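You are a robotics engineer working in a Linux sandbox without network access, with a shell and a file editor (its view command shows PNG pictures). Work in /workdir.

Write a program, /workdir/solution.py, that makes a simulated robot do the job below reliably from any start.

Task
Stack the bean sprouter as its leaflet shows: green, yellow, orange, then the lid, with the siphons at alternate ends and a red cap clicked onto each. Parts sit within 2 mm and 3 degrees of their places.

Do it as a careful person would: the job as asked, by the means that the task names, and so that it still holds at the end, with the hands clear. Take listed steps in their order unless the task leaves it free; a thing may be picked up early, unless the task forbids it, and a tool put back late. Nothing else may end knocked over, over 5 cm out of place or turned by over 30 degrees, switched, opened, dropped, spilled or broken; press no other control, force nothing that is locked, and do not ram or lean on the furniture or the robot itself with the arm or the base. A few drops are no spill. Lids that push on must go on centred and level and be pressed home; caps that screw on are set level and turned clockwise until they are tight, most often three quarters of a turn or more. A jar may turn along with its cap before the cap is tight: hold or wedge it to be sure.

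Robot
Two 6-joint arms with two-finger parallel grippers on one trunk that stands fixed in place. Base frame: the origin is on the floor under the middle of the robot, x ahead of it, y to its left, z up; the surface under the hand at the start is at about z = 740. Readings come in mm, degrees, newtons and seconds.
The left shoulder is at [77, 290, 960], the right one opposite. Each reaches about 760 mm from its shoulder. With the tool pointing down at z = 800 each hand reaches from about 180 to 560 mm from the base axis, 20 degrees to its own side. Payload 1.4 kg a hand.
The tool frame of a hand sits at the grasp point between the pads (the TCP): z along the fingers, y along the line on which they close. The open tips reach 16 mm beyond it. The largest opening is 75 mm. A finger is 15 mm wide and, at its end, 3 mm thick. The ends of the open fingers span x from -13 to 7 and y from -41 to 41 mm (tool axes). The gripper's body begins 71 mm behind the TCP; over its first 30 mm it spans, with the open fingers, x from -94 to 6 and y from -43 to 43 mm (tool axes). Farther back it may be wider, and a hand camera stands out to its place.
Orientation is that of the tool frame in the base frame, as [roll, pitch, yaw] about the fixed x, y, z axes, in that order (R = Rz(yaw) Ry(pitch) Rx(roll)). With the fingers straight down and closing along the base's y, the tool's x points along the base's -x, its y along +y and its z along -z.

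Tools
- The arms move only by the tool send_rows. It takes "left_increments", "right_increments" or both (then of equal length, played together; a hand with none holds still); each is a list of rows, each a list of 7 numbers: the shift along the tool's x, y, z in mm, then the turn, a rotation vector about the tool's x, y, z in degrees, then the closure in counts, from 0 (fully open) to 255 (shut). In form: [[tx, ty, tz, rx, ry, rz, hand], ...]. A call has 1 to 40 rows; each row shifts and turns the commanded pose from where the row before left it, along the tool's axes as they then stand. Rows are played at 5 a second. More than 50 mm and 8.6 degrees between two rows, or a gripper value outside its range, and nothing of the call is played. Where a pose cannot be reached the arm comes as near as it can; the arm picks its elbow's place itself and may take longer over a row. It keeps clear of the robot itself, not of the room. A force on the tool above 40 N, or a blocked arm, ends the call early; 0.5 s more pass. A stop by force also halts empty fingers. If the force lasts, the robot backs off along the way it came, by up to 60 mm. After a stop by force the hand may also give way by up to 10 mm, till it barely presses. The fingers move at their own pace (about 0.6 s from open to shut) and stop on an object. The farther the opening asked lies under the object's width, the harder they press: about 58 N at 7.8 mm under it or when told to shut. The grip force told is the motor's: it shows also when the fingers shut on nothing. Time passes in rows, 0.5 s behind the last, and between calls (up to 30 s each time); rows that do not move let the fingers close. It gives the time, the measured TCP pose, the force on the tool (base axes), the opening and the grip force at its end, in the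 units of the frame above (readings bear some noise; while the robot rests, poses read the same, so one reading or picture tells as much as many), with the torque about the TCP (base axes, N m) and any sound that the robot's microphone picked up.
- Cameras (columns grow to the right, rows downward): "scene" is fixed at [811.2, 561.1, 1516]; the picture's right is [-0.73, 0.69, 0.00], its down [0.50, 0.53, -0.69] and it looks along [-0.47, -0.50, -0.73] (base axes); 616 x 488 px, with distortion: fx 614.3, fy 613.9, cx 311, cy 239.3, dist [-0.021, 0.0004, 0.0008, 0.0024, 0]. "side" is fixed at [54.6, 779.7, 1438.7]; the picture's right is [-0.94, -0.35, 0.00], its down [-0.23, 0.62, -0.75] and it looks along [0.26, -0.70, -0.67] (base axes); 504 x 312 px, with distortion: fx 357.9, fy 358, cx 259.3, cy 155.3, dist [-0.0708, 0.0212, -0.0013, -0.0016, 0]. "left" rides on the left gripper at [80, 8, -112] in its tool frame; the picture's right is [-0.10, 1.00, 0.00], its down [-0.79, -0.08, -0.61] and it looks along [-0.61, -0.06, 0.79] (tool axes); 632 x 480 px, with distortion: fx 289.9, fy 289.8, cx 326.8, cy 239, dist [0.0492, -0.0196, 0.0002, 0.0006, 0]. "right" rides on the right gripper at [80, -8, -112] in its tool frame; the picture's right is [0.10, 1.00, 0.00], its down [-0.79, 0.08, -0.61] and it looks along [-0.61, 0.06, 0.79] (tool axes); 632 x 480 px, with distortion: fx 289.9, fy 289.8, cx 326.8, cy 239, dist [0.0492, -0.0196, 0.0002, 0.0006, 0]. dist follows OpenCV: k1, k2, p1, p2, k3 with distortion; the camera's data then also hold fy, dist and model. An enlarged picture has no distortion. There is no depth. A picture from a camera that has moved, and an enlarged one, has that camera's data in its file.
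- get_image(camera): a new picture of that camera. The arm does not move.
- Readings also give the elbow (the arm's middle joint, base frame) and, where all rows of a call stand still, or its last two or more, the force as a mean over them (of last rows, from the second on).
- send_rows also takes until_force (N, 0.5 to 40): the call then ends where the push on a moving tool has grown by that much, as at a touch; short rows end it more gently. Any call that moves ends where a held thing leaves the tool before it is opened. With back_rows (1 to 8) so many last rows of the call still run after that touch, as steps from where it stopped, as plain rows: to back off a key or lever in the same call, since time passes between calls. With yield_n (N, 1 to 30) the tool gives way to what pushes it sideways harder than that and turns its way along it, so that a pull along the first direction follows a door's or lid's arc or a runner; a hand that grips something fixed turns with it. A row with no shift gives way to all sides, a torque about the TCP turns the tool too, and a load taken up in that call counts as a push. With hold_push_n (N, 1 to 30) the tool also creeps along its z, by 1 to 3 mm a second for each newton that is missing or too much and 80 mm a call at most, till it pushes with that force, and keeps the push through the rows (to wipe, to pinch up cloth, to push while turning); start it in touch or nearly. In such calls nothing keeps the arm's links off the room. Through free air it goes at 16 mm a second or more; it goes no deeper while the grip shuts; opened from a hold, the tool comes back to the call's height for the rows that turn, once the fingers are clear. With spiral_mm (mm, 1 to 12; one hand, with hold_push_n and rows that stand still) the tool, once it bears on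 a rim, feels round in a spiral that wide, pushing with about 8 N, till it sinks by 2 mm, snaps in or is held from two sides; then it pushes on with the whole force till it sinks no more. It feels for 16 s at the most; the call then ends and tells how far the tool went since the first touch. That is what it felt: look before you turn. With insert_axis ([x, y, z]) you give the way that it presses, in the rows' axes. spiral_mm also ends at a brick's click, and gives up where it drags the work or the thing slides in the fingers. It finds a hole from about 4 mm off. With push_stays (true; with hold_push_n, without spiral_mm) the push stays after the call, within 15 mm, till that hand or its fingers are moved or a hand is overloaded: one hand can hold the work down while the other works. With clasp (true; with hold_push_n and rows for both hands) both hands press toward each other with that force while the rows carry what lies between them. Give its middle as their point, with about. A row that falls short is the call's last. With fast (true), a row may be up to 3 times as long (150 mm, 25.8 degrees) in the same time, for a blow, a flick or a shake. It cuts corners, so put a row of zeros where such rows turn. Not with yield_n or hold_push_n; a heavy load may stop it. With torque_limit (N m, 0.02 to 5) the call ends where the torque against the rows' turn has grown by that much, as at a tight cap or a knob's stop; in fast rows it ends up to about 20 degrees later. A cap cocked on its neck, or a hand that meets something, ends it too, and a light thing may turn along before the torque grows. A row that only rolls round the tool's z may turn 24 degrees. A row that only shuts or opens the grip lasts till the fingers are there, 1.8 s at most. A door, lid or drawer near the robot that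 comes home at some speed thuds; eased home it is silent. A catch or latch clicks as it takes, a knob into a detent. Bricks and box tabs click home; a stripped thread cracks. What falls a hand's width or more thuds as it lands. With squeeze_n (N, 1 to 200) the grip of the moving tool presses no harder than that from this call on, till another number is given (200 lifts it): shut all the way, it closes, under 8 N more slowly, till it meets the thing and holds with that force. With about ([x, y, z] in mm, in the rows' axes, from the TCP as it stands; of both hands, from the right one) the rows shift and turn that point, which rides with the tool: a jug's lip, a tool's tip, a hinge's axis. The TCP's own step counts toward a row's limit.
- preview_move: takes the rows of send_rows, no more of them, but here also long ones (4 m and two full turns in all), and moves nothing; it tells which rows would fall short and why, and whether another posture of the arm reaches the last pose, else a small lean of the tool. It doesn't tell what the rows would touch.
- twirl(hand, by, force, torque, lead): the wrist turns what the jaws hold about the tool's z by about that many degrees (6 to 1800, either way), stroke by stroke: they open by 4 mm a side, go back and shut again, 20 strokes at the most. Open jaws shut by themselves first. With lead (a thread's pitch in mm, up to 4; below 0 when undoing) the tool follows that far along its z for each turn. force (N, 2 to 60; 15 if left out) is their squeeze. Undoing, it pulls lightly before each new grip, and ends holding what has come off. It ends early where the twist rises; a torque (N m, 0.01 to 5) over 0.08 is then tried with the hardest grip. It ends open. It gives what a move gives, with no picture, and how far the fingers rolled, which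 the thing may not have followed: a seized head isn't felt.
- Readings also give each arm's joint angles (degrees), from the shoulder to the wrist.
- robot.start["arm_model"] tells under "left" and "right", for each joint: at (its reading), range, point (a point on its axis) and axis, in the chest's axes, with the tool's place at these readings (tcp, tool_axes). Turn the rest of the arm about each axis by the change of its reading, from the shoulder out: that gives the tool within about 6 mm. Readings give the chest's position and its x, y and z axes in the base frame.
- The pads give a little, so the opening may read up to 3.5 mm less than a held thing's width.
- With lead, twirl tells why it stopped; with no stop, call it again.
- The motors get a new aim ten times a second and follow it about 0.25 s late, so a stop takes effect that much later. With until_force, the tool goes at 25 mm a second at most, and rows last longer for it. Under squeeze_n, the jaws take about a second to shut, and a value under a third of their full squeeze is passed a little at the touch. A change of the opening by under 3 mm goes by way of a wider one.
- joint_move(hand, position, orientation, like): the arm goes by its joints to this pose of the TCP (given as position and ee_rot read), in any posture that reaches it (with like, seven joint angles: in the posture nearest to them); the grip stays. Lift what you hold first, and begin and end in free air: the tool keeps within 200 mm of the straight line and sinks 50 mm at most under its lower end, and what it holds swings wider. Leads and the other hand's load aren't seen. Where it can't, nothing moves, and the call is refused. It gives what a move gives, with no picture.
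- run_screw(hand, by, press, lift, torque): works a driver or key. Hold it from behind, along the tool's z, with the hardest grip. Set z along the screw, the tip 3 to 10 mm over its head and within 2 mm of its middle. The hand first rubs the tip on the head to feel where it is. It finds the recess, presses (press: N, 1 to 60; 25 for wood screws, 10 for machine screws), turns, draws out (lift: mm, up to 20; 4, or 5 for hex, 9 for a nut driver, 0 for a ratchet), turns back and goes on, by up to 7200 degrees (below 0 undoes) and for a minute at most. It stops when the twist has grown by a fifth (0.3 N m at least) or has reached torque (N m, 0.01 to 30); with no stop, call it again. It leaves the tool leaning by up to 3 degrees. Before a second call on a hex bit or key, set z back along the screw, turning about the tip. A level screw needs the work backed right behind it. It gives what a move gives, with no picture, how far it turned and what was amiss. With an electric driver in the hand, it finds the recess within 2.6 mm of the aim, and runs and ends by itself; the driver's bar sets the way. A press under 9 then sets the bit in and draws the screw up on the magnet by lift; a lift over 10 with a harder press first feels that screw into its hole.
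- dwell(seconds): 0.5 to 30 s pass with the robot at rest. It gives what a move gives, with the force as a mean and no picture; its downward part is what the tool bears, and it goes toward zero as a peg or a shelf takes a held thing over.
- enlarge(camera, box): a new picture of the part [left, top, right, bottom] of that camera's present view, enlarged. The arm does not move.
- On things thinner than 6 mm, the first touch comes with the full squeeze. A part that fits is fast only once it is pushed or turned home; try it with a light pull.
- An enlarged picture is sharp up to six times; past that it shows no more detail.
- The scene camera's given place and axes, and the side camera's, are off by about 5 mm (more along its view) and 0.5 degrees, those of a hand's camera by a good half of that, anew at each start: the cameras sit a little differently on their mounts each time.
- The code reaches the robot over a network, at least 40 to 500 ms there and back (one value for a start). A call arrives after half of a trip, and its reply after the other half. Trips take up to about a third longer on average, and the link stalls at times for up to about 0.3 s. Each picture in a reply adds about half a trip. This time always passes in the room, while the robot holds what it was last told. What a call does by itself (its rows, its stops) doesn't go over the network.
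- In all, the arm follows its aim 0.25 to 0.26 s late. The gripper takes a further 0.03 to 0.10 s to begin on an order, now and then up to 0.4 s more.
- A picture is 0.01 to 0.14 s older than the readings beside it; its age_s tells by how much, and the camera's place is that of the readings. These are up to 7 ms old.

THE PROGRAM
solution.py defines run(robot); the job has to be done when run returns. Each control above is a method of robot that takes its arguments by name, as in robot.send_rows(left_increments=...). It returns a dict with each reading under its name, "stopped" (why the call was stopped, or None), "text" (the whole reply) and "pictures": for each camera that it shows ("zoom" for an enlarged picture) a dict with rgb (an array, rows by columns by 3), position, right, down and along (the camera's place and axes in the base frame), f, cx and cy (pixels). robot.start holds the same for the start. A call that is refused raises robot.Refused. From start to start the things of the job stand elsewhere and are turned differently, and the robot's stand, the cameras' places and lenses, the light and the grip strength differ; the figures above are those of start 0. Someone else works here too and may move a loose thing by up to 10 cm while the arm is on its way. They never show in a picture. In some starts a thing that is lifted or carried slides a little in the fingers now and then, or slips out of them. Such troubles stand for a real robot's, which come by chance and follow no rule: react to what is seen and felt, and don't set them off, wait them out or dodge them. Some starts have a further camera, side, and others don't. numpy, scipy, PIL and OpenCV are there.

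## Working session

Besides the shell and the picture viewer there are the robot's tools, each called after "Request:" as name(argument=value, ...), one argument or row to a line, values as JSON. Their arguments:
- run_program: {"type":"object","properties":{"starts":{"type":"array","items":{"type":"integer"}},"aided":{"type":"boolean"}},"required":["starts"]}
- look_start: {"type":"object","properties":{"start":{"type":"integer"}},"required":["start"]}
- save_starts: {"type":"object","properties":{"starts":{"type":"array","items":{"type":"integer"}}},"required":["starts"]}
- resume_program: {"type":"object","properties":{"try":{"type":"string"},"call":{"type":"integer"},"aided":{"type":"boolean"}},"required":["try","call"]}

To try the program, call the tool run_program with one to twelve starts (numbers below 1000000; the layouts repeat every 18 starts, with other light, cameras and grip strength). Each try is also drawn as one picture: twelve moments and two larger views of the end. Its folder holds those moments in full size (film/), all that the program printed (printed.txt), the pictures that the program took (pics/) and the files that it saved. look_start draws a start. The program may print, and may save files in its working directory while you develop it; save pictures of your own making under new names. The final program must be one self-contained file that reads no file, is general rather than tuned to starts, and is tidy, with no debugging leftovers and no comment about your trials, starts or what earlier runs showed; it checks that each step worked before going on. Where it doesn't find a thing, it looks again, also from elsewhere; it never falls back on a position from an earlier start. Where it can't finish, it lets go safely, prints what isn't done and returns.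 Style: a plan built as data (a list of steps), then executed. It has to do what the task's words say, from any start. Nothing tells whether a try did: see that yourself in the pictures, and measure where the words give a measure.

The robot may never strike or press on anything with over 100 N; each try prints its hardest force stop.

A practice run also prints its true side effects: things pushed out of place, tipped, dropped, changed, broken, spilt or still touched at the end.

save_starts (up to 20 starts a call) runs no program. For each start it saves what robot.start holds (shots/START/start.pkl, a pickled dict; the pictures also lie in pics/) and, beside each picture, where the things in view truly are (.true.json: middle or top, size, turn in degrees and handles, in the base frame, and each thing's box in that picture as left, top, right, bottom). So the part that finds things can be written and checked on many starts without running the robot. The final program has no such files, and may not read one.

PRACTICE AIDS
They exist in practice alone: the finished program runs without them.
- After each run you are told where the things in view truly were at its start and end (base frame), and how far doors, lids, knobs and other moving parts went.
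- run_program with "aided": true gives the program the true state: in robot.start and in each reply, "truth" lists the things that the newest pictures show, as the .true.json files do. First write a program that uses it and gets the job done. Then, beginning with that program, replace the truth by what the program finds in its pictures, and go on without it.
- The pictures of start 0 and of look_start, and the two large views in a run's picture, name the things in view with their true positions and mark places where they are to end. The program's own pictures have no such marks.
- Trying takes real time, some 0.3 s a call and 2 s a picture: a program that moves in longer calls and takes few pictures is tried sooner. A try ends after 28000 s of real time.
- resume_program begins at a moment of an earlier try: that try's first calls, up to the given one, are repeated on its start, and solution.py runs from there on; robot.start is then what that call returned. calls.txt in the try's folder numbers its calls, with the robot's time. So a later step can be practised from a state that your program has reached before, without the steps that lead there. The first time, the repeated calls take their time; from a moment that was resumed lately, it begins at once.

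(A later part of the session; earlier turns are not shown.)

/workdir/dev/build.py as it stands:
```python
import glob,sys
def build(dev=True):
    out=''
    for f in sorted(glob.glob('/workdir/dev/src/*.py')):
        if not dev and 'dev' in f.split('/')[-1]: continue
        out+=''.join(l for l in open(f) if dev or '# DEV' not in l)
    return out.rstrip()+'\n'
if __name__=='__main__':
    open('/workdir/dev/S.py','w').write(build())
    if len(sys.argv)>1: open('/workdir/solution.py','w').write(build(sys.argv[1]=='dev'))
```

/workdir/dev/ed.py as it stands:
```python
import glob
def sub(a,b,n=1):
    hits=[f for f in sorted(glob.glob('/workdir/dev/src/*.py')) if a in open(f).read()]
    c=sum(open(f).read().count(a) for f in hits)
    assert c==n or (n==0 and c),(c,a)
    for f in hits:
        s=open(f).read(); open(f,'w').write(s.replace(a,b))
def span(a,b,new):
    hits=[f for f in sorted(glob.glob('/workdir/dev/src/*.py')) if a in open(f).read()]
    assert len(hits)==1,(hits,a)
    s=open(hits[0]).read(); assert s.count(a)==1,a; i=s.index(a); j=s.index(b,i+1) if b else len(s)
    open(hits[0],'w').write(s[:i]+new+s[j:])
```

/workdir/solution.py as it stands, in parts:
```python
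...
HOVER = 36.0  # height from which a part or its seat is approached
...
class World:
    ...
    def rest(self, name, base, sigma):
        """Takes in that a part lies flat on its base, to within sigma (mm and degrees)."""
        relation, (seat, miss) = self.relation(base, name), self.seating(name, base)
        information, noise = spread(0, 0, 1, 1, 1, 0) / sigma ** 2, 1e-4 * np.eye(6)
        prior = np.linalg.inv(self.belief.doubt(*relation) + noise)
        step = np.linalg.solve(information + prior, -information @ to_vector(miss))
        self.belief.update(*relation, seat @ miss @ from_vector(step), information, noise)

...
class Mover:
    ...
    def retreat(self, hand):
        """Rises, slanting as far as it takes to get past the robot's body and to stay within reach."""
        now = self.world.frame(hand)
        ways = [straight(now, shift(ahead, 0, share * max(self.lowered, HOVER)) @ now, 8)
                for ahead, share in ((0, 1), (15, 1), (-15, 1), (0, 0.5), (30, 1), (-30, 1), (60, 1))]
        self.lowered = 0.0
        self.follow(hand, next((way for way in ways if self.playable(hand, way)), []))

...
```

```bash
cd /workdir/dev && ./lg 47_5002 44 60 "watch|loosened" | grep -v "fit#.* \(side\|scene\|right\) " | cut -c1-170 | tail -22; for s in 5000 5003; do ./lg 47_$s 0 2000 "fit" | grep "stopped\|ended" | cut -c1-220; done; ./fmax 47
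```

```text
45 rows left 2 [374 210.9 840.2] F [2.6 0.3 -2.1] gap 2.5 
46 FUMBLE 1 1
46 rows left 2 [373.1 209.6 841.2] F [0.5 -0.7 0.5] gap 2.1 
47 rows left 7 [382.1 212.4 833.8] F [3.1 0.3 20.8] gap 2.1 
47 PRINT green onto dish: the left hand met something on its way down
48 route right 49 12
49 rows right 12 [282.4 75.9 948.4] F [-0.8 -1.7 -0.4] gap 75 
50 route left 22 54
51 rows left 40 [319.3 301.1 834.9] F [2.8 -3.2 0.3] gap 2.1 
52 rows left 14 [311.5 318.3 803.1] F [1.3 -0.8 0.2] gap 0.1 stopped in row 14 (left hand): the held thing left the tool; the commanded pose is now the measured one 
53 PRINT green onto dish: green has left the fingers
54 fit#115 left orange sup 0.84 seen 0.22 sur 0.5 sc 1.9 d [1.9 0 0.1 -0.1 -0.3 0.1] true [507 369 762] 91 tilt 0 err [0.3 3.9 0.1]
54 fit#116 left dish sup 0.00 seen 0.22 sur 0 sc 1 d [0 0 -0.1 0 0 0] true [240 308 795] -87 tilt 51 err [145.9 -149.7 -31.9]
54 fit#117 left orange sup 0.79 seen 0.22 sur 0.6 sc 1.9 d [-0.1 -0.3 -0.2 -0.1 0 0] true [507 369 762] 91 tilt 0 err [0.7 2.1 -0.2]
54 fit#118 left orange sup 0.82 seen 0.22 sur 0.4 sc 1.9 d [-0.9 -1.3 0.3 -0.2 0.1 -1.3] true [507 369 762] 91 tilt 0 err [1.7 1.4 0.3]
54 fit#119 left dish sup 0.00 seen 0.23 sur 0.3 sc 1 d [-1.8 0.4 -1 0.1 0.3 0] true [240 308 795] -87 tilt 51 err [144.2 -149.3 -32.8]
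54 fit#120 left dish sup 0.00 seen 0.25 sur 0.3 sc 1 d [-2 0.8 -0.7 0.1 0.2 0.6] true [240 308 795] -87 tilt 51 err [144 -148.9 -32.6]
54 fit#121 left green sup 0.28 seen 0.76 sur 0.7 sc 1.6 d [-0.3 -3.7 1.1 -0.3 -0.2 0.1] true [269 310 818] -87 tilt 51 err [-22.9 15.6 -54.9]
54 fit#122 left green sup 0.24 seen 0.54 sur 0.5 sc 1.4 d [-0.3 9.4 -0.7 0.1 -0.2 5.7] true [269 310 818] -87 tilt 51 err [-97.7 -34.8 -56.7]
60 fit#145 left dish sup 0.00 seen 0.23 sur 0 sc 2.6 d [0 0 -0.1 0 0 0] true [240 308 795] -87 tilt 51 err [145.4 -149.6 -32]
60 fit#150 left dish sup 0.02 seen 0.23 sur 0 sc 2.6 d [-0.4 0.5 -0.4 0.1 0.1 0] true [240 308 795] -87 tilt 51 err [145 -149.2 -32.4]
60 fit#151 left dish sup 0.01 seen 0.23 sur 0 sc 2.6 d [-0.3 0.7 -0.3 0.1 0 0.1] true [240 308 795] -87 tilt 51 err [145.2 -148.9 -32.2]
54 rows left 10 [358.8 313.9 796.1] F [0.4 -0.3 3.3] gap 1.7 stopped in row 6 (left hand): the force on the tool changed by as much as was asked; the commanded pose now l
214 rows right 9 [508.4 -145.8 789.8] F [-0.5 -0.2 3] gap 1.9 stopped in row 9 (right hand): the force on the tool changed by as much as was asked; the commanded pose now
376 rows left 10 [550.5 326.4 791.7] F [-0.8 0.5 2.8] gap 2.1 stopped in row 10 (left hand): the force on the tool changed by as much as was asked; the commanded pose now
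58 rows left 9 [300.2 180 795.8] F [1.1 1.1 2.3] gap 1.7 stopped in row 5 (left hand): the force on the tool changed by as much as was asked; the commanded pose now lies 
5000:19 5002:21 5003:24 
```

```bash
cd /workdir/dev && python3 - <<'E'
from ed import sub
sub('''                self.lowered += rest[2]
''','''                self.lowered += rest[2] + HOVER
                self.retreat(hand)
''')
E
python3 build.py dev && cd .. && python3 -m py_compile solution.py && echo ok
```

```text
ok
```

Request:
run_program(
  starts=[5002,5004,5005],
  aided=true,
)

```text
start 5002: the program ran to its end; ended at 1010 s after 690 calls; force stops 0; side effects: none; picture: runs/048_start5002/film.png
truly, at the start (base frame, mm): sprouter drip dish middle [385.0, 158.0, 763.0], turned -2.0 degrees; green seed tray middle [251.0, 314.0, 762.0], turned -87.0 degrees; yellow seed tray middle [459.0, -17.0, 762.0], turned 99.0 degrees; orange seed tray middle [507.0, 369.0, 762.0], turned 91.0 degrees; sprouter lid middle [258.0, -40.0, 756.0], turned -86.0 degrees; siphon cap middle [276.0, 99.0, 750.0], turned -22.0 degrees; siphon cap middle [207.0, 120.0, 750.0], turned -8.0 degrees; siphon cap middle [282.0, 180.0, 750.0], turned -170.0 degrees; cone disc middle [264.0, -325.0, 771.0], turned -90.0 degrees; cone disc middle [354.0, -325.0, 771.0], turned -90.0 degrees; red sealing ring middle [454.0, -320.0, 761.0], turned -90.0 degrees; sprouter leaflet middle [659.0, 38.0, 873.0], turned -93.0 degrees; cone disc middle [264.0, -420.0, 771.0], turned -90.0 degrees; cone disc middle [354.0, -420.0, 771.0], turned -90.0 degrees
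truly, at the end (base frame, mm): sprouter drip dish middle [385.0, 158.0, 763.0], turned -2.0 degrees; green seed tray middle [385.0, 158.0, 800.0], turned -2.0 degrees; yellow seed tray middle [384.0, 159.0, 836.0], turned 178.0 degrees; orange seed tray middle [384.0, 159.0, 872.0], turned -2.0 degrees; sprouter lid middle [384.0, 158.0, 902.0], turned -2.0 degrees; siphon cap middle [427.0, 157.0, 801.0], turned -21.0 degrees; siphon cap middle [426.0, 157.0, 873.0], turned -53.0 degrees; siphon cap middle [342.0, 160.0, 837.0], turned -172.0 degrees; sprouter leaflet middle [659.0, 38.0, 873.0], turned -93.0 degrees; cone disc middle [354.0, -325.0, 771.0], turned -90.0 degrees; cone disc middle [264.0, -325.0, 771.0], turned -90.0 degrees; red sealing ring middle [454.0, -320.0, 761.0], turned -90.0 degrees
green onto dish: row 7 steps farther than a row can; nothing moved
green on dish: 0.5 mm and 0.1 degrees off
cap on green: clicked
yellow onto green: the left hand met something on its way down
yellow on green: 0.3 mm and 0.2 degrees off
cap on yellow: clicked
orange onto yellow: the left hand met something on its way down
orange on yellow: 0.1 mm and 0.3 degrees off
cap on orange: clicked
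lid onto orange: lid has left the fingers
lid on orange: 0.3 mm and 0.1 degrees off
The sprouter is stacked.

start 5004: the program ran to its end; ended at 593 s after 614 calls; force stops 0; side effects: none; picture: runs/048_start5004/film.png
truly, at the start (base frame, mm): sprouter drip dish middle [411.0, 45.0, 763.0], turned 89.0 degrees; green seed tray middle [313.0, 353.0, 762.0], turned 70.0 degrees; yellow seed tray middle [489.0, -167.0, 762.0], turned 111.0 degrees; orange seed tray middle [542.0, 310.0, 762.0], turned -121.0 degrees; sprouter lid middle [301.0, -153.0, 756.0], turned 134.0 degrees; siphon cap middle [316.0, 200.0, 750.0], turned -49.0 degrees; siphon cap middle [267.0, 156.0, 750.0], turned 11.0 degrees; siphon cap middle [253.0, 107.0, 750.0], turned 77.0 degrees; cone disc middle [264.0, -375.0, 771.0], turned -90.0 degrees; cone disc middle [354.0, -375.0, 771.0], turned -90.0 degrees; red sealing ring middle [454.0, -370.0, 761.0], turned -90.0 degrees; cone disc middle [264.0, -470.0, 771.0], turned -90.0 degrees; cone disc middle [354.0, -470.0, 771.0], turned -90.0 degrees; drying board middle [364.0, -470.0, 760.0], turned -90.0 degrees; drum hood middle [454.0, -470.0, 777.0], turned -90.0 degrees; sprouter leaflet middle [689.0, -31.0, 873.0], turned -91.0 degrees
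truly, at the end (base frame, mm): sprouter drip dish middle [411.0, 45.0, 763.0], turned 89.0 degrees; green seed tray middle [412.0, 45.0, 800.0], turned -91.0 degrees; yellow seed tray middle [411.0, 44.0, 836.0], turned 89.0 degrees; orange seed tray middle [410.0, 45.0, 872.0], turned -91.0 degrees; sprouter lid middle [411.0, 46.0, 902.0], turned 89.0 degrees; siphon cap middle [411.0, 3.0, 801.0], turned 10.0 degrees; siphon cap middle [411.0, 86.0, 837.0], turned -154.0 degrees; siphon cap middle [410.0, 3.0, 873.0], turned -103.0 degrees; sprouter leaflet middle [689.0, -31.0, 873.0], turned -91.0 degrees; cone disc middle [354.0, -375.0, 771.0], turned -90.0 degrees; cone disc middle [264.0, -375.0, 771.0], turned -90.0 degrees; red sealing ring middle [454.0, -370.0, 761.0], turned -90.0 degrees
green onto dish: green has left the fingers
green on dish: 0.6 mm and 0.0 degrees off
cap on green: clicked
yellow onto green: yellow has left the fingers
yellow on green: 0.7 mm and 0.1 degrees off
cap on yellow: clicked
orange onto yellow: the left hand met something on its way down
orange on yellow: 1.0 mm and 0.0 degrees off
cap on orange: clicked
lid onto orange: lid has left the fingers
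lid on orange: 0.8 mm and 0.2 degrees off
The sprouter is stacked.

start 5005: the program ran to its end; ended at 717 s after 754 calls; force stops 0; side effects: none; picture: runs/048_start5005/film.png
truly, at the start (base frame, mm): sprouter drip dish middle [476.0, -39.0, 763.0], turned -167.0 degrees; green seed tray middle [293.0, 165.0, 762.0], turned -97.0 degrees; yellow seed tray middle [440.0, -337.0, 762.0], turned 178.0 degrees; orange seed tray middle [485.0, 204.0, 762.0], turned 108.0 degrees; sprouter lid middle [307.0, -167.0, 756.0], turned -95.0 degrees; siphon cap middle [235.0, 60.0, 750.0], turned -2.0 degrees; siphon cap middle [248.0, -13.0, 750.0], turned 37.0 degrees; siphon cap middle [323.0, 7.0, 750.0], turned -93.0 degrees; cone disc middle [264.0, -475.0, 771.0], turned -90.0 degrees; cone disc middle [354.0, -475.0, 771.0], turned -90.0 degrees; red sealing ring middle [454.0, -470.0, 761.0], turned -90.0 degrees; cone disc middle [264.0, -570.0, 771.0], turned -90.0 degrees; cone disc middle [354.0, -570.0, 771.0], turned -90.0 degrees; drying board middle [364.0, -570.0, 760.0], turned -90.0 degrees; drum hood middle [454.0, -570.0, 777.0], turned -90.0 degrees; cone disc middle [264.0, -665.0, 771.0], turned -90.0 degrees
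truly, at the end (base frame, mm): sprouter drip dish middle [476.0, -35.0, 763.0], turned -165.0 degrees; green seed tray middle [477.0, -35.0, 800.0], turned -165.0 degrees; yellow seed tray middle [476.0, -34.0, 836.0], turned 15.0 degrees; orange seed tray middle [476.0, -35.0, 872.0], turned -166.0 degrees; sprouter lid middle [476.0, -34.0, 902.0], turned -166.0 degrees; siphon cap middle [517.0, -24.0, 837.0], turned -64.0 degrees; siphon cap middle [436.0, -45.0, 873.0], turned 20.0 degrees; siphon cap middle [436.0, -46.0, 801.0], turned 176.0 degrees; sprouter leaflet middle [695.0, -36.0, 873.0], turned -96.0 degrees
green onto dish: the left hand met something on its way down
green on dish: 0.3 mm and 0.1 degrees off
cap on green: clicked
yellow onto green: the right hand met something on its way down
yellow on green: 0.7 mm and 0.1 degrees off
cap onto yellow: cap 3 not seen where expected
cap on yellow: clicked
orange on yellow: 0.7 mm and 0.0 degrees off
cap on orange: clicked
lid onto orange: lid has left the fingers
lid on orange: 0.5 mm and 0.1 degrees off
The sprouter is stacked.
```

```bash
cd /workdir/dev && ./lg 48_5002 0 200 "fit|watch|loosened" | grep -B12 -A8 "steps farther" | cut -c1-200; ./fmax 48; sed -n 20,110p src/30_arm.py
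```

```text
32 rows left 1 [303.3 318.4 774.3] F [-0.1 0.2 1.8] gap 2.3 
34 rows left 9 [305.6 317.9 823.1] F [0 -0.2 -1.6] gap 2.3 
38 route left 35 52
39 rows left 40 [379.9 224.3 925.7] F [0.9 0.7 -0.7] gap 2.3 
40 rows left 12 [386.5 213.7 849.7] F [-0.3 0.2 -0.5] gap 2.3 
45 rows left 2 [373.3 210.7 838.8] F [2.5 -0.8 -2] gap 2.3 
46 FUMBLE 1 1
46 rows left 2 [372.3 210.8 839.4] F [2.6 0 0.3] gap 2 
47 rows left 8 [381.2 211.5 828.2] F [-3.1 2.8 8.8] gap 2.4 
48 rows left 9 [385.4 209.3 826.6] F [-0.6 1.4 8.8] gap 2.4 
49 rows left 9 [384.9 209.9 825.1] F [-2.5 1.8 6.1] gap 2.4 
53 miss [11.1 -10.6 10.1 -18 -12.7 -0.1] relerr [0.2 0.1 0.5]
54 PRINT green onto dish: row 7 steps farther than a row can; nothing moved
56 rows left 5 [386.3 209.4 855.2] F [0.9 0 -2.8] gap 2.1 
57 route right 45 12
58 rows right 12 [282.2 76.4 948.2] F [-2.4 -1.6 -0.5] gap 75 
59 route left 16 63
60 rows left 40 [314.3 306.8 881.1] F [1.6 -1 -0.8] gap 1.9 
61 rows left 23 [303.1 315.9 812.6] F [-0.7 0 -0.5] gap 1.9 
63 rows left 2 [302.2 321.3 800.8] F [0.8 -1.5 4.7] gap 1.9 
64 rows left 1 [302.4 320.8 799.8] F [-0.7 0.1 5] gap 1.9 
5002:26 5004:18 5005:13 
        self.links = norm(np.diff(np.vstack([self.points[1:4], wrist]), axis=0), axis=1)
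        swing = np.cross(self.home[:3, 2], self.axes[1]) @ self.axes[4]
        self.signs = np.sign([self.axes[0, 2], 1, 1, 1, swing, self.axes[5] @ self.home[:3, 2]])
        self.zero = self.at - self.signs * self.solve(self.home)[0]
        self.hand, self.opening, self.width = hand, OPEN, 0.0
        self.read(start)

    def read(self, reply):
        R = Rotation.from_euler("xyz", reply[self.hand + "_ee_rot"], degrees=True).as_matrix()
        self.reading, self.gap = pose(R, reply[self.hand + "_position"]), reply[self.hand + "_finger_gap"]
        self.push = reply[self.hand + "_ft_force"][2]
        self.joints = self.inverse(self.reading)
        self.residue = inv(self.forward(self.joints)) @ self.reading

    def forward(self, joints):
        T = np.eye(4)
        for axis, point, angle in zip(self.axes, self.points, joints - self.at):
            R = rotation(axis * angle)
            T = T @ pose(R, point - R @ point)
        return T @ self.home

    def solve(self, T):
        """For one or many poses: the links' angles, and the places of the joints and of the wrist motor's end."""
        up = np.array([0.0, 0.0, 1.0])
        wrist = T[..., :3, :3] @ self.wrist + T[..., :3, 3]
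        out = unit((wrist - self.base) * (1, 1, 0))
        across, along = np.cross(up, out), T[..., :3, 2]
        swing = np.sum(along * across, -1)
        last = unit(along - swing[..., None] * across)
        shoulder = self.base * (1, 1, 0) + out * self.shoulder[0] + up * self.shoulder[1]
        knuckle = wrist - self.links[2] * last
        span = knuckle - shoulder
        a, b, c = self.links[0], self.links[1], norm(span, axis=-1)
        bend = np.arccos(np.clip((c * c - a * a - b * b) / (2 * a * b), -1, 1))
        upper = np.arctan2(np.sum(span * out, -1), span[..., 2]) - np.arctan2(b * np.sin(bend), a + b * np.cos(bend))
        pitch = np.arctan2(np.sum(last * out, -1), last[..., 2]) % (2 * np.pi)
        roll = np.arctan2(np.sum(T[..., :3, 0] * across, -1), np.sum(T[..., :3, 1] * across, -1))
        angles = [np.arctan2(out[..., 1], out[..., 0]), upper, bend, pitch - upper - bend, np.arcsin(swing), roll]
        elbow = shoulder + a * (out * np.sin(upper)[..., None] + up * np.cos(upper)[..., None])
        motor = wrist + WRIST_MOTOR * np.cross(last, across)
        return np.degrees(np.stack(angles, -1)), np.stack([shoulder, elbow, knuckle, wrist, motor], -2)

    def inverse(self, T):
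        return self.zero + self.signs * self.solve(T)[0]

    def bent(self, T, offsets):
        """Where the tool at T gets when each joint is turned by its offset."""
        joints = self.inverse(T)
        return self.forward(joints + offsets) @ inv(self.forward(joints)) @ T

    def margin(self, T, offsets):
        """Degrees left to the nearest joint limit, with the elbow kept a little bent."""
        joints = self.inverse(T) - offsets
        return np.minimum(joints - self.limits[:, 0] - (0, 0, 16, 0, 0, 0), self.limits[:, 1] - joints).min(-1)

    def balls(self, poses, gap):
        """Balls (x, y, z, radius) that cover the hand and the arm at each of the poses."""
        poses = np.reshape(poses, (-1, 4, 4))
        shoulder, elbow, knuckle, wrist, motor = self.solve(poses)[1].transpose(1, 0, 2)
        spans = ((shoulder, elbow), (elbow, knuckle), (wrist, motor))
        links = [a + (b - a) * s for a, b in spans for s in (0.4, 0.7, 1)]
        links = np.dstack([np.stack(links, 1), np.tile([45, 45, 55, 45, 50, 55, 38, 38, 38], (len(poses), 1))])
        return np.hstack([place_balls(poses, hand_balls(gap)), links])

    def arc(self, A, B):
        """Poses from A to B that swing about the base and turn the hand the way its joint allows."""
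        ends = []
        for T in (A, B):
            x, y, z = apply(T, self.wrist) - self.base
            bearing = math.degrees(math.atan2(y, x))
            yaw = math.degrees(math.atan2(-T[0, 1], T[1, 1]))
            ends.append((np.array([bearing, math.hypot(x, y), z, bearing + wrap(yaw - bearing)]), turn(z=-yaw) @ T))
        (a, rest_a), (b, rest_b) = ends
        turning = max(abs(b[3] - a[3]), norm(rotvec(inv(rest_a) @ rest_b)))
        poses = []
        for s in np.linspace(0, 1, 2 + int(max(norm(B[:3, 3] - A[:3, 3]) / 25, turning / 6)))[1:]:
            bearing, radius, z, yaw = a + (b - a) * s
            R = (turn(z=yaw) @ between(rest_a, rest_b, s))[:3, :3]
            poses.append(pose(R, self.base + apply(turn(z=bearing), (radius, 0, z)) - R @ self.wrist))
        return poses


def hand_balls(gap):
    """Balls that cover the hand, for one gap of the fingers or for each of many."""
    finger = [(x, y, z, r) for z, xs, y, r in ((13, (3, -5), 2, 3), (4, (2, -5, -12), 3, 4),
                                               (-8, (1, -11, -22), 4.5, 5.5), (-24, (-2, -17, -32), 8, 9),
                                               (-48, (-8, -32, -58), 13, 17), (-62, (-84,), 12, 17)) for x in xs]
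    body = [(x, y, -80, 25) for x in (-10, -44, -78) for y in (-30, 30)]
    body += [(-44, 0, -125, 36), (-44, 0, -175, 58), (10, 0, -120, 14), (48, 0, -120, 14), (88, 0, -122, 26)]
    balls = np.vstack([finger, np.multiply(finger, (1, -1, 1, 1)), body])
    opening = np.outer(np.repeat((0.5, -0.5, 0), (len(finger), len(finger), len(body))), (0, 1, 0, 0))
```

```bash
cd /workdir && python3 dev/build.py final && python3 -m py_compile solution.py && awk 'length>120' solution.py | wc -l; grep -n "DEV\|truth\|open(\|sabotage\|fumble\|log(" solution.py | head; wc -l solution.py; python3 -m pyflakes solution.py 2>&1 | head; cp solution.py dev/final_049.py; rm -rf dev/src_ctx11; cp -r dev/src dev/src_ctx11; diff <(cat dev/final_040.py) solution.py | grep -c '^[<>]'
```

```text
0
248:            red, green, blue = np.log(cv2.GaussianBlur(self.rgb, (0, 0), 0.6) + 6).transpose(2, 0, 1)
499:    white = np.log(view.rgb.min(2) + 20)
506:    red = np.log(view.rgb[..., 0] + 10)
513:    red, green, _ = np.log(cv2.GaussianBlur(view.rgb, (0, 0), 0.6) + 6).transpose(2, 0, 1)
883:    def reopen(self, tray):
1997:        self.assemble(Step(step.base, self.world.reopen(step.base)))
2016:                    world.reopen(name)
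2058 solution.py
python3.13: No module named pyflakes
64
```

Request:
run_program(
  starts=[145,146,147,148,149,150,151,152,153,154,155,156],
)

```text
start 145: the program ran to its end; ended at 776 s after 569 calls; force stops 0; side effects: none; picture: runs/049_start145/film.png
truly, at the start (base frame, mm): sprouter drip dish middle [476.0, -39.0, 763.0], turned -167.0 degrees; green seed tray middle [293.0, 165.0, 762.0], turned -97.0 degrees; yellow seed tray middle [440.0, -337.0, 762.0], turned 178.0 degrees; orange seed tray middle [485.0, 204.0, 762.0], turned 108.0 degrees; sprouter lid middle [307.0, -167.0, 756.0], turned -95.0 degrees; siphon cap middle [235.0, 60.0, 750.0], turned -2.0 degrees; siphon cap middle [248.0, -13.0, 750.0], turned 37.0 degrees; siphon cap middle [323.0, 7.0, 750.0], turned -93.0 degrees; cone disc middle [264.0, -475.0, 771.0], turned -90.0 degrees; cone disc middle [354.0, -475.0, 771.0], turned -90.0 degrees; red sealing ring middle [454.0, -470.0, 761.0], turned -90.0 degrees; cone disc middle [264.0, -570.0, 771.0], turned -90.0 degrees; cone disc middle [354.0, -570.0, 771.0], turned -90.0 degrees; drying board middle [364.0, -570.0, 760.0], turned -90.0 degrees; drum hood middle [454.0, -570.0, 777.0], turned -90.0 degrees; cone disc middle [264.0, -665.0, 771.0], turned -90.0 degrees
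truly, at the end (base frame, mm): sprouter drip dish middle [476.0, -39.0, 763.0], turned -167.0 degrees; green seed tray middle [477.0, -39.0, 800.0], turned 13.0 degrees; yellow seed tray middle [477.0, -39.0, 836.0], turned -167.0 degrees; orange seed tray middle [477.0, -39.0, 872.0], turned 13.0 degrees; sprouter lid middle [477.0, -38.0, 902.0], turned -167.0 degrees; siphon cap middle [436.0, -49.0, 837.0], turned -109.0 degrees; siphon cap middle [518.0, -29.0, 873.0], turned -11.0 degrees; siphon cap middle [518.0, -29.0, 801.0], turned -7.0 degrees; sprouter leaflet middle [695.0, -36.0, 873.0], turned -96.0 degrees
green on dish: 0.2 mm and 0.0 degrees off
cap onto green: cap 2 not seen where expected
cap on green: clicked
yellow on green: 0.5 mm and 0.2 degrees off
cap on yellow: clicked
orange on yellow: 0.4 mm and 0.2 degrees off
cap on orange: clicked
lid on orange: 0.3 mm and 0.1 degrees off
The sprouter is stacked.

start 146: the program ran to its end; ended at 477 s after 484 calls; force stops 0; side effects: none; picture: runs/049_start146/film.png
truly, at the start (base frame, mm): sprouter drip dish middle [550.0, 111.0, 763.0], turned 176.0 degrees; green seed tray middle [401.0, 333.0, 762.0], turned 97.0 degrees; yellow seed tray middle [622.0, -164.0, 762.0], turned -5.0 degrees; orange seed tray middle [565.0, 273.0, 762.0], turned 82.0 degrees; sprouter lid middle [446.0, -177.0, 756.0], turned -91.0 degrees; siphon cap middle [434.0, 47.0, 750.0], turned 173.0 degrees; siphon cap middle [351.0, 177.0, 750.0], turned 21.0 degrees; siphon cap middle [462.0, -6.0, 750.0], turned -63.0 degrees; cone disc middle [364.0, -375.0, 771.0], turned -90.0 degrees; cone disc middle [454.0, -375.0, 771.0], turned -90.0 degrees; cone disc middle [364.0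, -470.0, 771.0], turned -90.0 degrees; red sealing ring middle [554.0, -370.0, 761.0], turned -90.0 degrees; cone disc middle [454.0, -470.0, 771.0], turned -90.0 degrees; drying board middle [464.0, -470.0, 760.0], turned -90.0 degrees
truly, at the end (base frame, mm): sprouter drip dish middle [550.0, 111.0, 763.0], turned 176.0 degrees; green seed tray middle [550.0, 111.0, 800.0], turned 176.0 degrees; yellow seed tray middle [551.0, 111.0, 836.0], turned -4.0 degrees; orange seed tray middle [550.0, 110.0, 872.0], turned 176.0 degrees; sprouter lid middle [550.0, 111.0, 902.0], turned -4.0 degrees; siphon cap middle [508.0, 114.0, 801.0], turned 20.0 degrees; siphon cap middle [508.0, 113.0, 873.0], turned 1.0 degrees; siphon cap middle [593.0, 108.0, 837.0], turned -97.0 degrees; sprouter leaflet middle [805.0, 164.0, 873.0], turned -78.0 degrees; cone disc middle [454.0, -375.0, 771.0], turned -90.0 degrees; cone disc middle [364.0, -375.0, 771.0], turned -90.0 degrees; red sealing ring middle [554.0, -370.0, 761.0], turned -90.0 degrees
green on dish: 0.5 mm and 0.3 degrees off
cap on green: clicked
yellow onto green: yellow has left the fingers
yellow on green: 0.6 mm and 0.1 degrees off
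cap on yellow: clicked
orange on yellow: 0.5 mm and 0.0 degrees off
cap on orange: clicked
lid on orange: 1.2 mm and 0.0 degrees off
The sprouter is stacked.

start 147: the program ran to its end; ended at 486 s after 478 calls; force stops 0; side effects: none; picture: runs/049_start147/film.png
truly, at the start (base frame, mm): sprouter drip dish middle [431.0, 76.0, 763.0], turned 92.0 degrees; green seed tray middle [273.0, 393.0, 762.0], turned 43.0 degrees; yellow seed tray middle [443.0, -117.0, 762.0], turned 73.0 degrees; orange seed tray middle [520.0, 419.0, 762.0], turned -157.0 degrees; sprouter lid middle [296.0, -115.0, 756.0], turned -89.0 degrees; siphon cap middle [272.0, 204.0, 750.0], turned 0.0 degrees; siphon cap middle [241.0, 164.0, 750.0], turned -29.0 degrees; siphon cap middle [304.0, 18.0, 750.0], turned 106.0 degrees; cone disc middle [264.0, -325.0, 771.0], turned -90.0 degrees; cone disc middle [354.0, -325.0, 771.0], turned -90.0 degrees; red sealing ring middle [454.0, -320.0, 761.0], turned -90.0 degrees; cone disc middle [264.0, -420.0, 771.0], turned -90.0 degrees; cone disc middle [354.0, -420.0, 771.0], turned -90.0 degrees; sprouter leaflet middle [671.0, 80.0, 873.0], turned -85.0 degrees; drying board middle [364.0, -420.0, 760.0], turned -90.0 degrees; drum hood middle [454.0, -420.0, 777.0], turned -90.0 degrees
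truly, at the end (base frame, mm): sprouter drip dish middle [431.0, 76.0, 763.0], turned 92.0 degrees; green seed tray middle [432.0, 76.0, 800.0], turned -88.0 degrees; yellow seed tray middle [432.0, 76.0, 836.0], turned 91.0 degrees; orange seed tray middle [432.0, 76.0, 872.0], turned -88.0 degrees; sprouter lid middle [432.0, 76.0, 902.0], turned -88.0 degrees; siphon cap middle [434.0, 34.0, 873.0], turned 62.0 degrees; siphon cap middle [431.0, 118.0, 837.0], turned 153.0 degrees; siphon cap middle [433.0, 34.0, 801.0], turned -118.0 degrees; sprouter leaflet middle [671.0, 80.0, 873.0], turned -85.0 degrees; cone disc middle [354.0, -325.0, 771.0], turned -90.0 degrees; cone disc middle [264.0, -325.0, 771.0], turned -90.0 degrees; red sealing ring middle [454.0, -320.0, 761.0], turned -90.0 degrees
green on dish: 0.1 mm and 0.1 degrees off
cap on green: clicked
yellow on green: 0.3 mm and 0.1 degrees off
cap on yellow: clicked
orange on yellow: 0.4 mm and 0.2 degrees off
cap on orange: clicked
lid on orange: 0.3 mm and 0.3 degrees off
The sprouter is stacked.

start 148: the program ran to its end; ended at 510 s after 477 calls; force stops 0; side effects: none; picture: runs/049_start148/film.png
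truly, at the start (base frame, mm): sprouter drip dish middle [474.0, 78.0, 763.0], turned 58.0 degrees; green seed tray middle [337.0, 329.0, 762.0], turned -48.0 degrees; yellow seed tray middle [492.0, -115.0, 762.0], turned -93.0 degrees; orange seed tray middle [522.0, 328.0, 762.0], turned 93.0 degrees; sprouter lid middle [333.0, -172.0, 756.0], turned -109.0 degrees; siphon cap middle [263.0, 93.0, 750.0], turned 89.0 degrees; siphon cap middle [306.0, 41.0, 750.0], turned 48.0 degrees; siphon cap middle [310.0, 168.0, 750.0], turned 115.0 degrees; cone disc middle [314.0, -375.0, 771.0], turned -90.0 degrees; cone disc middle [404.0, -375.0, 771.0], turned -90.0 degrees; red sealing ring middle [504.0, -370.0, 761.0], turned -90.0 degrees; cone disc middle [314.0, -470.0, 771.0], turned -90.0 degrees; cone disc middle [404.0, -470.0, 771.0], turned -90.0 degrees; drying board middle [414.0, -470.0, 760.0], turned -90.0 degrees; sprouter leaflet middle [718.0, 130.0, 873.0], turned -96.0 degrees; drum hood middle [504.0, -470.0, 777.0], turned -90.0 degrees
truly, at the end (base frame, mm): sprouter drip dish middle [474.0, 78.0, 763.0], turned 58.0 degrees; green seed tray middle [473.0, 79.0, 800.0], turned 57.0 degrees; yellow seed tray middle [474.0, 78.0, 836.0], turned -123.0 degrees; orange seed tray middle [473.0, 78.0, 872.0], turned 57.0 degrees; sprouter lid middle [473.0, 79.0, 902.0], turned -123.0 degrees; siphon cap middle [496.0, 114.0, 873.0], turned 130.0 degrees; siphon cap middle [451.0, 43.0, 837.0], turned 146.0 degrees; siphon cap middle [496.0, 114.0, 801.0], turned -54.0 degrees; sprouter leaflet middle [718.0, 130.0, 873.0], turned -96.0 degrees; cone disc middle [404.0, -375.0, 771.0], turned -90.0 degrees; cone disc middle [314.0,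 -375.0, 771.0], turned -90.0 degrees; red sealing ring middle [504.0, -370.0, 761.0], turned -90.0 degrees
green on dish: 0.8 mm and 0.0 degrees off
cap onto green: cap 2 not seen where expected
cap on green: clicked
yellow on green: 0.6 mm and 0.1 degrees off
cap on yellow: clicked
orange on yellow: 0.7 mm and 0.0 degrees off
cap on orange: clicked
lid onto orange: lid has left the fingers
lid on orange: 0.7 mm and 0.0 degrees off
The sprouter is stacked.

start 149: the program ran to its end; ended at 395 s after 416 calls; force stops 0; side effects: none; picture: runs/049_start149/film.png
truly, at the start (base frame, mm): sprouter drip dish middle [455.0, 159.0, 763.0], turned 113.0 degrees; green seed tray middle [262.0, 373.0, 762.0], turned -100.0 degrees; yellow seed tray middle [488.0, -62.0, 762.0], turned 106.0 degrees; orange seed tray middle [471.0, 413.0, 762.0], turned -140.0 degrees; sprouter lid middle [282.0, -13.0, 756.0], turned 70.0 degrees; siphon cap middle [348.0, 219.0, 750.0], turned 166.0 degrees; siphon cap middle [246.0, 223.0, 750.0], turned -88.0 degrees; siphon cap middle [282.0, 111.0, 750.0], turned 22.0 degrees; cone disc middle [264.0, -275.0, 771.0], turned -90.0 degrees; cone disc middle [354.0, -275.0, 771.0], turned -90.0 degrees; red sealing ring middle [454.0, -270.0, 761.0], turned -90.0 degrees; cone disc middle [264.0, -370.0, 771.0], turned -90.0 degrees; cone disc middle [354.0, -370.0, 771.0], turned -90.0 degrees; drying board middle [364.0, -370.0, 760.0], turned -90.0 degrees; sprouter leaflet middle [683.0, 240.0, 873.0], turned -91.0 degrees; drum hood middle [454.0, -370.0, 777.0], turned -90.0 degrees
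truly, at the end (base frame, mm): sprouter drip dish middle [455.0, 159.0, 763.0], turned 113.0 degrees; green seed tray middle [455.0, 160.0, 800.0], turned -67.0 degrees; yellow seed tray middle [454.0, 160.0, 836.0], turned 113.0 degrees; orange seed tray middle [454.0, 160.0, 872.0], turned -67.0 degrees; sprouter lid middle [454.0, 160.0, 902.0], turned 113.0 degrees; siphon cap middle [471.0, 121.0, 801.0], turned 145.0 degrees; siphon cap middle [438.0, 199.0, 837.0], turned -125.0 degrees; siphon cap middle [471.0, 121.0, 873.0], turned -135.0 degrees; cone disc middle [354.0, -275.0, 771.0], turned -90.0 degrees; red sealing ring middle [454.0, -270.0, 761.0], turned -90.0 degrees; cone disc middle [264.0, -275.0, 771.0], turned -90.0 degrees; sprouter leaflet middle [683.0, 240.0, 873.0], turned -91.0 degrees; drum hood middle [454.0, -370.0, 777.0], turned -90.0 degrees; cone disc middle [354.0, -370.0, 771.0], turned -90.0 degrees; drying board middle [364.0, -370.0, 760.0], turned -90.0 degrees
green on dish: 0.3 mm and 0.1 degrees off
cap on green: clicked
yellow on green: 0.8 mm and 0.0 degrees off
cap on yellow: clicked
orange on yellow: 0.3 mm and 0.3 degrees off
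cap on orange: clicked
lid on orange: 0.2 mm and 0.1 degrees off
The sprouter is stacked.

start 150: the program ran to its end; ended at 552 s after 521 calls; force stops 0; side effects: none; picture: runs/049_start150/film.png
truly, at the start (base frame, mm): sprouter drip dish middle [533.0, 99.0, 763.0], turned -159.0 degrees; green seed tray middle [382.0, 299.0, 762.0], turned 79.0 degrees; yellow seed tray middle [572.0, -232.0, 762.0], turned 26.0 degrees; orange seed tray middle [608.0, 293.0, 762.0], turned -17.0 degrees; sprouter lid middle [383.0, -233.0, 756.0], turned 82.0 degrees; siphon cap middle [416.0, 16.0, 750.0], turned -111.0 degrees; siphon cap middle [459.0, -65.0, 750.0], turned 95.0 degrees; siphon cap middle [506.0, -59.0, 750.0], turned -46.0 degrees; cone disc middle [364.0, -425.0, 771.0], turned -90.0 degrees; cone disc middle [454.0, -425.0, 771.0], turned -90.0 degrees; red sealing ring middle [554.0, -420.0, 761.0], turned -90.0 degrees; cone disc middle [364.0, -520.0, 771.0], turned -90.0 degrees; cone disc middle [454.0, -520.0, 771.0], turned -90.0 degrees; drying board middle [464.0, -520.0, 760.0], turned -90.0 degrees; drum hood middle [554.0, -520.0, 777.0], turned -90.0 degrees
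truly, at the end (base frame, mm): sprouter drip dish middle [533.0, 99.0, 763.0], turned -159.0 degrees; green seed tray middle [534.0, 99.0, 800.0], turned -159.0 degrees; yellow seed tray middle [534.0, 99.0, 836.0], turned 21.0 degrees; orange seed tray middle [534.0, 99.0, 872.0], turned -159.0 degrees; sprouter lid middle [535.0, 99.0, 902.0], turned 21.0 degrees; siphon cap middle [494.0, 84.0, 801.0], turned 75.0 degrees; siphon cap middle [495.0, 84.0, 873.0], turned 160.0 degrees; siphon cap middle [573.0, 114.0, 837.0], turned -54.0 degrees; sprouter leaflet middle [775.0, -13.0, 873.0], turned -89.0 degrees; cone disc middle [454.0, -425.0, 771.0], turned -90.0 degrees; red sealing ring middle [554.0, -420.0, 761.0], turned -90.0 degrees; cone disc middle [364.0, -425.0, 771.0], turned -90.0 degrees
green on dish: 0.2 mm and 0.0 degrees off
cap on green: clicked
yellow on green: 0.3 mm and 0.1 degrees off
cap on yellow: clicked
orange on yellow: 0.7 mm and 0.1 degrees off
cap on orange: clicked
lid onto orange: lid not seen where expected
lid on orange: 0.6 mm and 0.2 degrees off
The sprouter is stacked.

start 151: the program ran to its end; ended at 809 s after 704 calls; force stops 0; side effects: none; picture: runs/049_start151/film.png
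truly, at the start (base frame, mm): sprouter drip dish middle [504.0, -66.0, 763.0], turned -14.0 degrees; green seed tray middle [375.0, 230.0, 762.0], turned -95.0 degrees; yellow seed tray middle [580.0, -237.0, 762.0], turned -9.0 degrees; orange seed tray middle [535.0, 211.0, 762.0], turned -88.0 degrees; sprouter lid middle [353.0, -317.0, 756.0], turned 91.0 degrees; siphon cap middle [336.0, 70.0, 750.0], turned -157.0 degrees; siphon cap middle [340.0, 24.0, 750.0], turned -123.0 degrees; siphon cap middle [358.0, -150.0, 750.0], turned 54.0 degrees; cone disc middle [364.0, -475.0, 771.0], turned -90.0 degrees; cone disc middle [454.0, -475.0, 771.0], turned -90.0 degrees; cone disc middle [364.0, -570.0, 771.0], turned -90.0 degrees; red sealing ring middle [554.0, -470.0, 761.0], turned -90.0 degrees; cone disc middle [454.0, -570.0, 771.0], turned -90.0 degrees; drying board middle [464.0, -570.0, 760.0], turned -90.0 degrees; drum hood middle [554.0, -570.0, 777.0], turned -90.0 degrees
truly, at the end (base frame, mm): sprouter drip dish middle [504.0, -66.0, 763.0], turned -14.0 degrees; green seed tray middle [504.0, -66.0, 800.0], turned 166.0 degrees; yellow seed tray middle [504.0, -66.0, 836.0], turned -14.0 degrees; orange seed tray middle [504.0, -66.0, 872.0], turned 165.0 degrees; sprouter lid middle [504.0, -65.0, 902.0], turned 165.0 degrees; siphon cap middle [464.0, -55.0, 873.0], turned -141.0 degrees; siphon cap middle [545.0, -76.0, 837.0], turned -107.0 degrees; siphon cap middle [463.0, -56.0, 801.0], turned -86.0 degrees; sprouter leaflet middle [777.0, 44.0, 873.0], turned -89.0 degrees
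green on dish: 0.4 mm and 0.0 degrees off
cap onto green: cap 3 not seen where expected
cap on green: clicked
yellow on green: 0.7 mm and 0.1 degrees off
cap on yellow: clicked
orange on yellow: 0.2 mm and 0.0 degrees off
cap on orange: clicked
lid on orange: 0.7 mm and 0.0 degrees off
The sprouter is stacked.

start 152: the program ran to its end; ended at 596 s after 554 calls; force stops 0; side effects: none; picture: runs/049_start152/film.png
truly, at the start (base frame, mm): sprouter drip dish middle [449.0, 173.0, 763.0], turned -104.0 degrees; green seed tray middle [214.0, 423.0, 762.0], turned 79.0 degrees; yellow seed tray middle [435.0, -130.0, 762.0], turned -147.0 degrees; orange seed tray middle [414.0, 382.0, 762.0], turned 32.0 degrees; sprouter lid middle [230.0, -25.0, 756.0], turned 100.0 degrees; siphon cap middle [238.0, 224.0, 750.0], turned -39.0 degrees; siphon cap middle [233.0, 124.0, 750.0], turned 172.0 degrees; siphon cap middle [227.0, 179.0, 750.0], turned -49.0 degrees; sprouter leaflet middle [648.0, 178.0, 873.0], turned -89.0 degrees; cone disc middle [304.0, -325.0, 771.0], turned -90.0 degrees; cone disc middle [214.0, -325.0, 771.0], turned -90.0 degrees; red sealing ring middle [404.0, -320.0, 761.0], turned -90.0 degrees; cone disc middle [304.0, -420.0, 771.0], turned -90.0 degrees
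truly, at the end (base frame, mm): sprouter drip dish middle [449.0, 173.0, 763.0], turned -104.0 degrees; green seed tray middle [449.0, 173.0, 800.0], turned 77.0 degrees; yellow seed tray middle [449.0, 173.0, 836.0], turned -103.0 degrees; orange seed tray middle [449.0, 174.0, 872.0], turned 76.0 degrees; sprouter lid middle [450.0, 173.0, 902.0], turned -104.0 degrees; sprouter leaflet middle [648.0, 178.0, 873.0], turned -89.0 degrees; cone disc middle [304.0, -325.0, 771.0], turned -90.0 degrees; red sealing ring middle [404.0, -320.0, 761.0], turned -90.0 degrees; cone disc middle [214.0, -325.0, 771.0], turned -90.0 degrees
green on dish: 0.4 mm and 0.1 degrees off
cap on green: clicked
yellow on green: 0.5 mm and 0.0 degrees off
cap on yellow: clicked
orange on yellow: 0.6 mm and 0.1 degrees off
cap on orange: clicked
lid on orange: 0.8 mm and 0.0 degrees off
The sprouter is stacked.

start 153: the program ran to its end; ended at 461 s after 491 calls; force stops 0; side effects: none; picture: runs/049_start153/film.png
truly, at the start (base frame, mm): sprouter drip dish middle [410.0, 157.0, 763.0], turned -43.0 degrees; green seed tray middle [325.0, 363.0, 762.0], turned 102.0 degrees; yellow seed tray middle [448.0, -45.0, 762.0], turned -95.0 degrees; orange seed tray middle [495.0, 403.0, 762.0], turned 89.0 degrees; sprouter lid middle [300.0, -81.0, 756.0], turned 96.0 degrees; siphon cap middle [209.0, 350.0, 750.0], turned 172.0 degrees; siphon cap middle [281.0, 218.0, 750.0], turned 142.0 degrees; siphon cap middle [240.0, 151.0, 750.0], turned 91.0 degrees; cone disc middle [354.0, -275.0, 771.0], turned -90.0 degrees; cone disc middle [264.0, -275.0, 771.0], turned -90.0 degrees; red sealing ring middle [454.0, -270.0, 761.0], turned -90.0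 degrees; cone disc middle [354.0, -370.0, 771.0], turned -90.0 degrees; cone disc middle [264.0, -370.0, 771.0], turned -90.0 degrees; drying board middle [364.0, -370.0, 760.0], turned -90.0 degrees; drum hood middle [454.0, -370.0, 777.0], turned -90.0 degrees; sprouter leaflet middle [687.0, 169.0, 873.0], turned -91.0 degrees
truly, at the end (base frame, mm): sprouter drip dish middle [410.0, 157.0, 763.0], turned -43.0 degrees; green seed tray middle [410.0, 158.0, 800.0], turned 136.0 degrees; yellow seed tray middle [410.0, 158.0, 836.0], turned -44.0 degrees; orange seed tray middle [410.0, 157.0, 872.0], turned 136.0 degrees; sprouter lid middle [410.0, 157.0, 902.0], turned 136.0 degrees; siphon cap middle [380.0, 187.0, 873.0], turned -7.0 degrees; siphon cap middle [380.0, 187.0, 801.0], turned 68.0 degrees; siphon cap middle [440.0, 129.0, 837.0], turned -133.0 degrees; cone disc middle [354.0, -275.0, 771.0], turned -90.0 degrees; red sealing ring middle [454.0, -270.0, 761.0], turned -90.0 degrees; cone disc middle [264.0, -275.0, 771.0], turned -90.0 degrees; sprouter leaflet middle [687.0, 169.0, 873.0], turned -91.0 degrees; drum hood middle [454.0, -370.0, 777.0], turned -90.0 degrees; cone disc middle [354.0, -370.0, 771.0], turned -90.0 degrees; drying board middle [364.0, -370.0, 760.0], turned -90.0 degrees; cone disc middle [264.0, -370.0, 771.0], turned -90.0 degrees
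green onto dish: green has left the fingers
green on dish: 0.7 mm and 0.1 degrees off
cap on green: clicked
yellow on green: 0.3 mm and 0.2 degrees off
cap on yellow: clicked
orange on yellow: 0.6 mm and 0.1 degrees off
cap on orange: clicked
lid on orange: 0.6 mm and 0.3 degrees off
The sprouter is stacked.

start 154: the program ran to its end; ended at 592 s after 541 calls; force stops 0; side effects: none; picture: runs/049_start154/film.png
truly, at the start (base frame, mm): sprouter drip dish middle [427.0, 63.0, 763.0], turned 180.0 degrees; green seed tray middle [334.0, 263.0, 762.0], turned 79.0 degrees; yellow seed tray middle [525.0, -178.0, 762.0], turned -71.0 degrees; orange seed tray middle [529.0, 297.0, 762.0], turned -156.0 degrees; sprouter lid middle [327.0, -147.0, 756.0], turned -66.0 degrees; siphon cap middle [452.0, 156.0, 750.0], turned -48.0 degrees; siphon cap middle [313.0, 33.0, 750.0], turned -14.0 degrees; siphon cap middle [256.0, -1.0, 750.0], turned 45.0 degrees; cone disc middle [314.0, -375.0, 771.0], turned -90.0 degrees; cone disc middle [404.0, -375.0, 771.0], turned -90.0 degrees; red sealing ring middle [504.0, -370.0, 761.0], turned -90.0 degrees; cone disc middle [314.0, -470.0, 771.0], turned -90.0 degrees; cone disc middle [404.0, -470.0, 771.0], turned -90.0 degrees; drying board middle [414.0, -470.0, 760.0], turned -90.0 degrees; drum hood middle [504.0, -470.0, 777.0], turned -90.0 degrees
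truly, at the end (base frame, mm): sprouter drip dish middle [427.0, 63.0, 763.0], turned 180.0 degrees; green seed tray middle [427.0, 64.0, 800.0], turned 180.0 degrees; yellow seed tray middle [427.0, 63.0, 836.0], turned 0.0 degrees; orange seed tray middle [427.0, 64.0, 872.0], turned 180.0 degrees; sprouter lid middle [428.0, 63.0, 902.0], turned 0.0 degrees; siphon cap middle [385.0, 64.0, 801.0], turned -92.0 degrees; siphon cap middle [469.0, 63.0, 837.0], turned -28.0 degrees; siphon cap middle [385.0, 64.0, 873.0], turned 151.0 degrees; cone disc middle [404.0, -375.0, 771.0], turned -90.0 degrees; cone disc middle [314.0, -375.0, 771.0], turned -90.0 degrees; red sealing ring middle [504.0, -370.0, 761.0], turned -90.0 degrees
green on dish: 0.7 mm and 0.1 degrees off
cap on green: clicked
yellow on green: 0.7 mm and 0.1 degrees off
cap on yellow: clicked
orange onto yellow: orange not seen where expected
orange on yellow: 0.4 mm and 0.2 degrees off
cap on orange: clicked
lid on orange: 0.4 mm and 0.0 degrees off
The sprouter is stacked.

start 155: the program ran to its end; ended at 511 s after 515 calls; force stops 0; side effects: none; picture: runs/049_start155/film.png
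truly, at the start (base frame, mm): sprouter drip dish middle [549.0, 211.0, 763.0], turned 63.0 degrees; green seed tray middle [419.0, 474.0, 762.0], turned 15.0 degrees; yellow seed tray middle [614.0, -81.0, 762.0], turned -161.0 degrees; orange seed tray middle [661.0, 430.0, 762.0], turned -179.0 degrees; sprouter lid middle [423.0, -85.0, 756.0], turned -118.0 degrees; siphon cap middle [395.0, 242.0, 750.0], turned 94.0 degrees; siphon cap middle [469.0, 69.0, 750.0], turned -60.0 degrees; siphon cap middle [430.0, 164.0, 750.0], turned -159.0 degrees; cone disc middle [414.0, -275.0, 771.0], turned -90.0 degrees; cone disc middle [504.0, -275.0, 771.0], turned -90.0 degrees; cone disc middle [414.0, -370.0, 771.0], turned -90.0 degrees; cone disc middle [504.0, -370.0, 771.0], turned -90.0 degrees; red sealing ring middle [604.0, -270.0, 761.0], turned -90.0 degrees
truly, at the end (base frame, mm): sprouter drip dish middle [549.0, 211.0, 763.0], turned 63.0 degrees; green seed tray middle [549.0, 211.0, 800.0], turned -117.0 degrees; yellow seed tray middle [549.0, 212.0, 836.0], turned 63.0 degrees; orange seed tray middle [549.0, 212.0, 872.0], turned -117.0 degrees; sprouter lid middle [550.0, 212.0, 902.0], turned -117.0 degrees; siphon cap middle [530.0, 174.0, 873.0], turned 112.0 degrees; siphon cap middle [568.0, 249.0, 837.0], turned -43.0 degrees; siphon cap middle [530.0, 174.0, 801.0], turned 55.0 degrees; sprouter leaflet middle [826.0, 116.0, 873.0], turned -92.0 degrees; cone disc middle [414.0, -275.0, 771.0], turned -90.0 degrees; cone disc middle [504.0, -275.0, 771.0], turned -90.0 degrees
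green on dish: 0.5 mm and 0.2 degrees off
cap on green: clicked
yellow on green: 0.4 mm and 0.0 degrees off
cap on yellow: clicked
orange on yellow: 0.4 mm and 0.1 degrees off
cap on orange: clicked
lid on orange: 0.3 mm and 0.1 degrees off
The sprouter is stacked.

start 156: the program ran to its end; ended at 487 s after 467 calls; force stops 0; side effects: none; picture: runs/049_start156/film.png
truly, at the start (base frame, mm): sprouter drip dish middle [515.0, 235.0, 763.0], turned -93.0 degrees; green seed tray middle [323.0, 369.0, 762.0], turned 48.0 degrees; yellow seed tray middle [535.0, -12.0, 762.0], turned 83.0 degrees; orange seed tray middle [515.0, 413.0, 762.0], turned 98.0 degrees; sprouter lid middle [350.0, -135.0, 756.0], turned 117.0 degrees; siphon cap middle [417.0, 247.0, 750.0], turned -96.0 degrees; siphon cap middle [529.0, 128.0, 750.0], turned -67.0 degrees; siphon cap middle [286.0, 122.0, 750.0], turned 157.0 degrees; cone disc middle [314.0, -325.0, 771.0], turned -90.0 degrees; cone disc middle [404.0, -325.0, 771.0], turned -90.0 degrees; red sealing ring middle [504.0, -320.0, 761.0], turned -90.0 degrees; cone disc middle [314.0, -420.0, 771.0], turned -90.0 degrees; cone disc middle [404.0, -420.0, 771.0], turned -90.0 degrees; drying board middle [414.0, -420.0, 760.0], turned -90.0 degrees; sprouter leaflet middle [748.0, 178.0, 873.0], turned -83.0 degrees; drum hood middle [504.0, -420.0, 777.0], turned -90.0 degrees
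truly, at the end (base frame, mm): sprouter drip dish middle [515.0, 235.0, 763.0], turned -93.0 degrees; green seed tray middle [514.0, 235.0, 800.0], turned -93.0 degrees; yellow seed tray middle [514.0, 235.0, 836.0], turned 87.0 degrees; orange seed tray middle [515.0, 235.0, 872.0], turned -93.0 degrees; sprouter lid middle [515.0, 235.0, 902.0], turned 87.0 degrees; siphon cap middle [517.0, 277.0, 837.0], turned -69.0 degrees; siphon cap middle [512.0, 193.0, 801.0], turned 109.0 degrees; siphon cap middle [512.0, 193.0, 873.0], turned -86.0 degrees; sprouter leaflet middle [748.0, 178.0, 873.0], turned -83.0 degrees
green on dish: 0.6 mm and 0.1 degrees off
cap on green: clicked
yellow on green: 0.3 mm and 0.2 degrees off
cap on yellow: clicked
orange on yellow: 0.6 mm and 0.0 degrees off
cap on orange: clicked
lid on orange: 0.4 mm and 0.0 degrees off
The sprouter is stacked.
```

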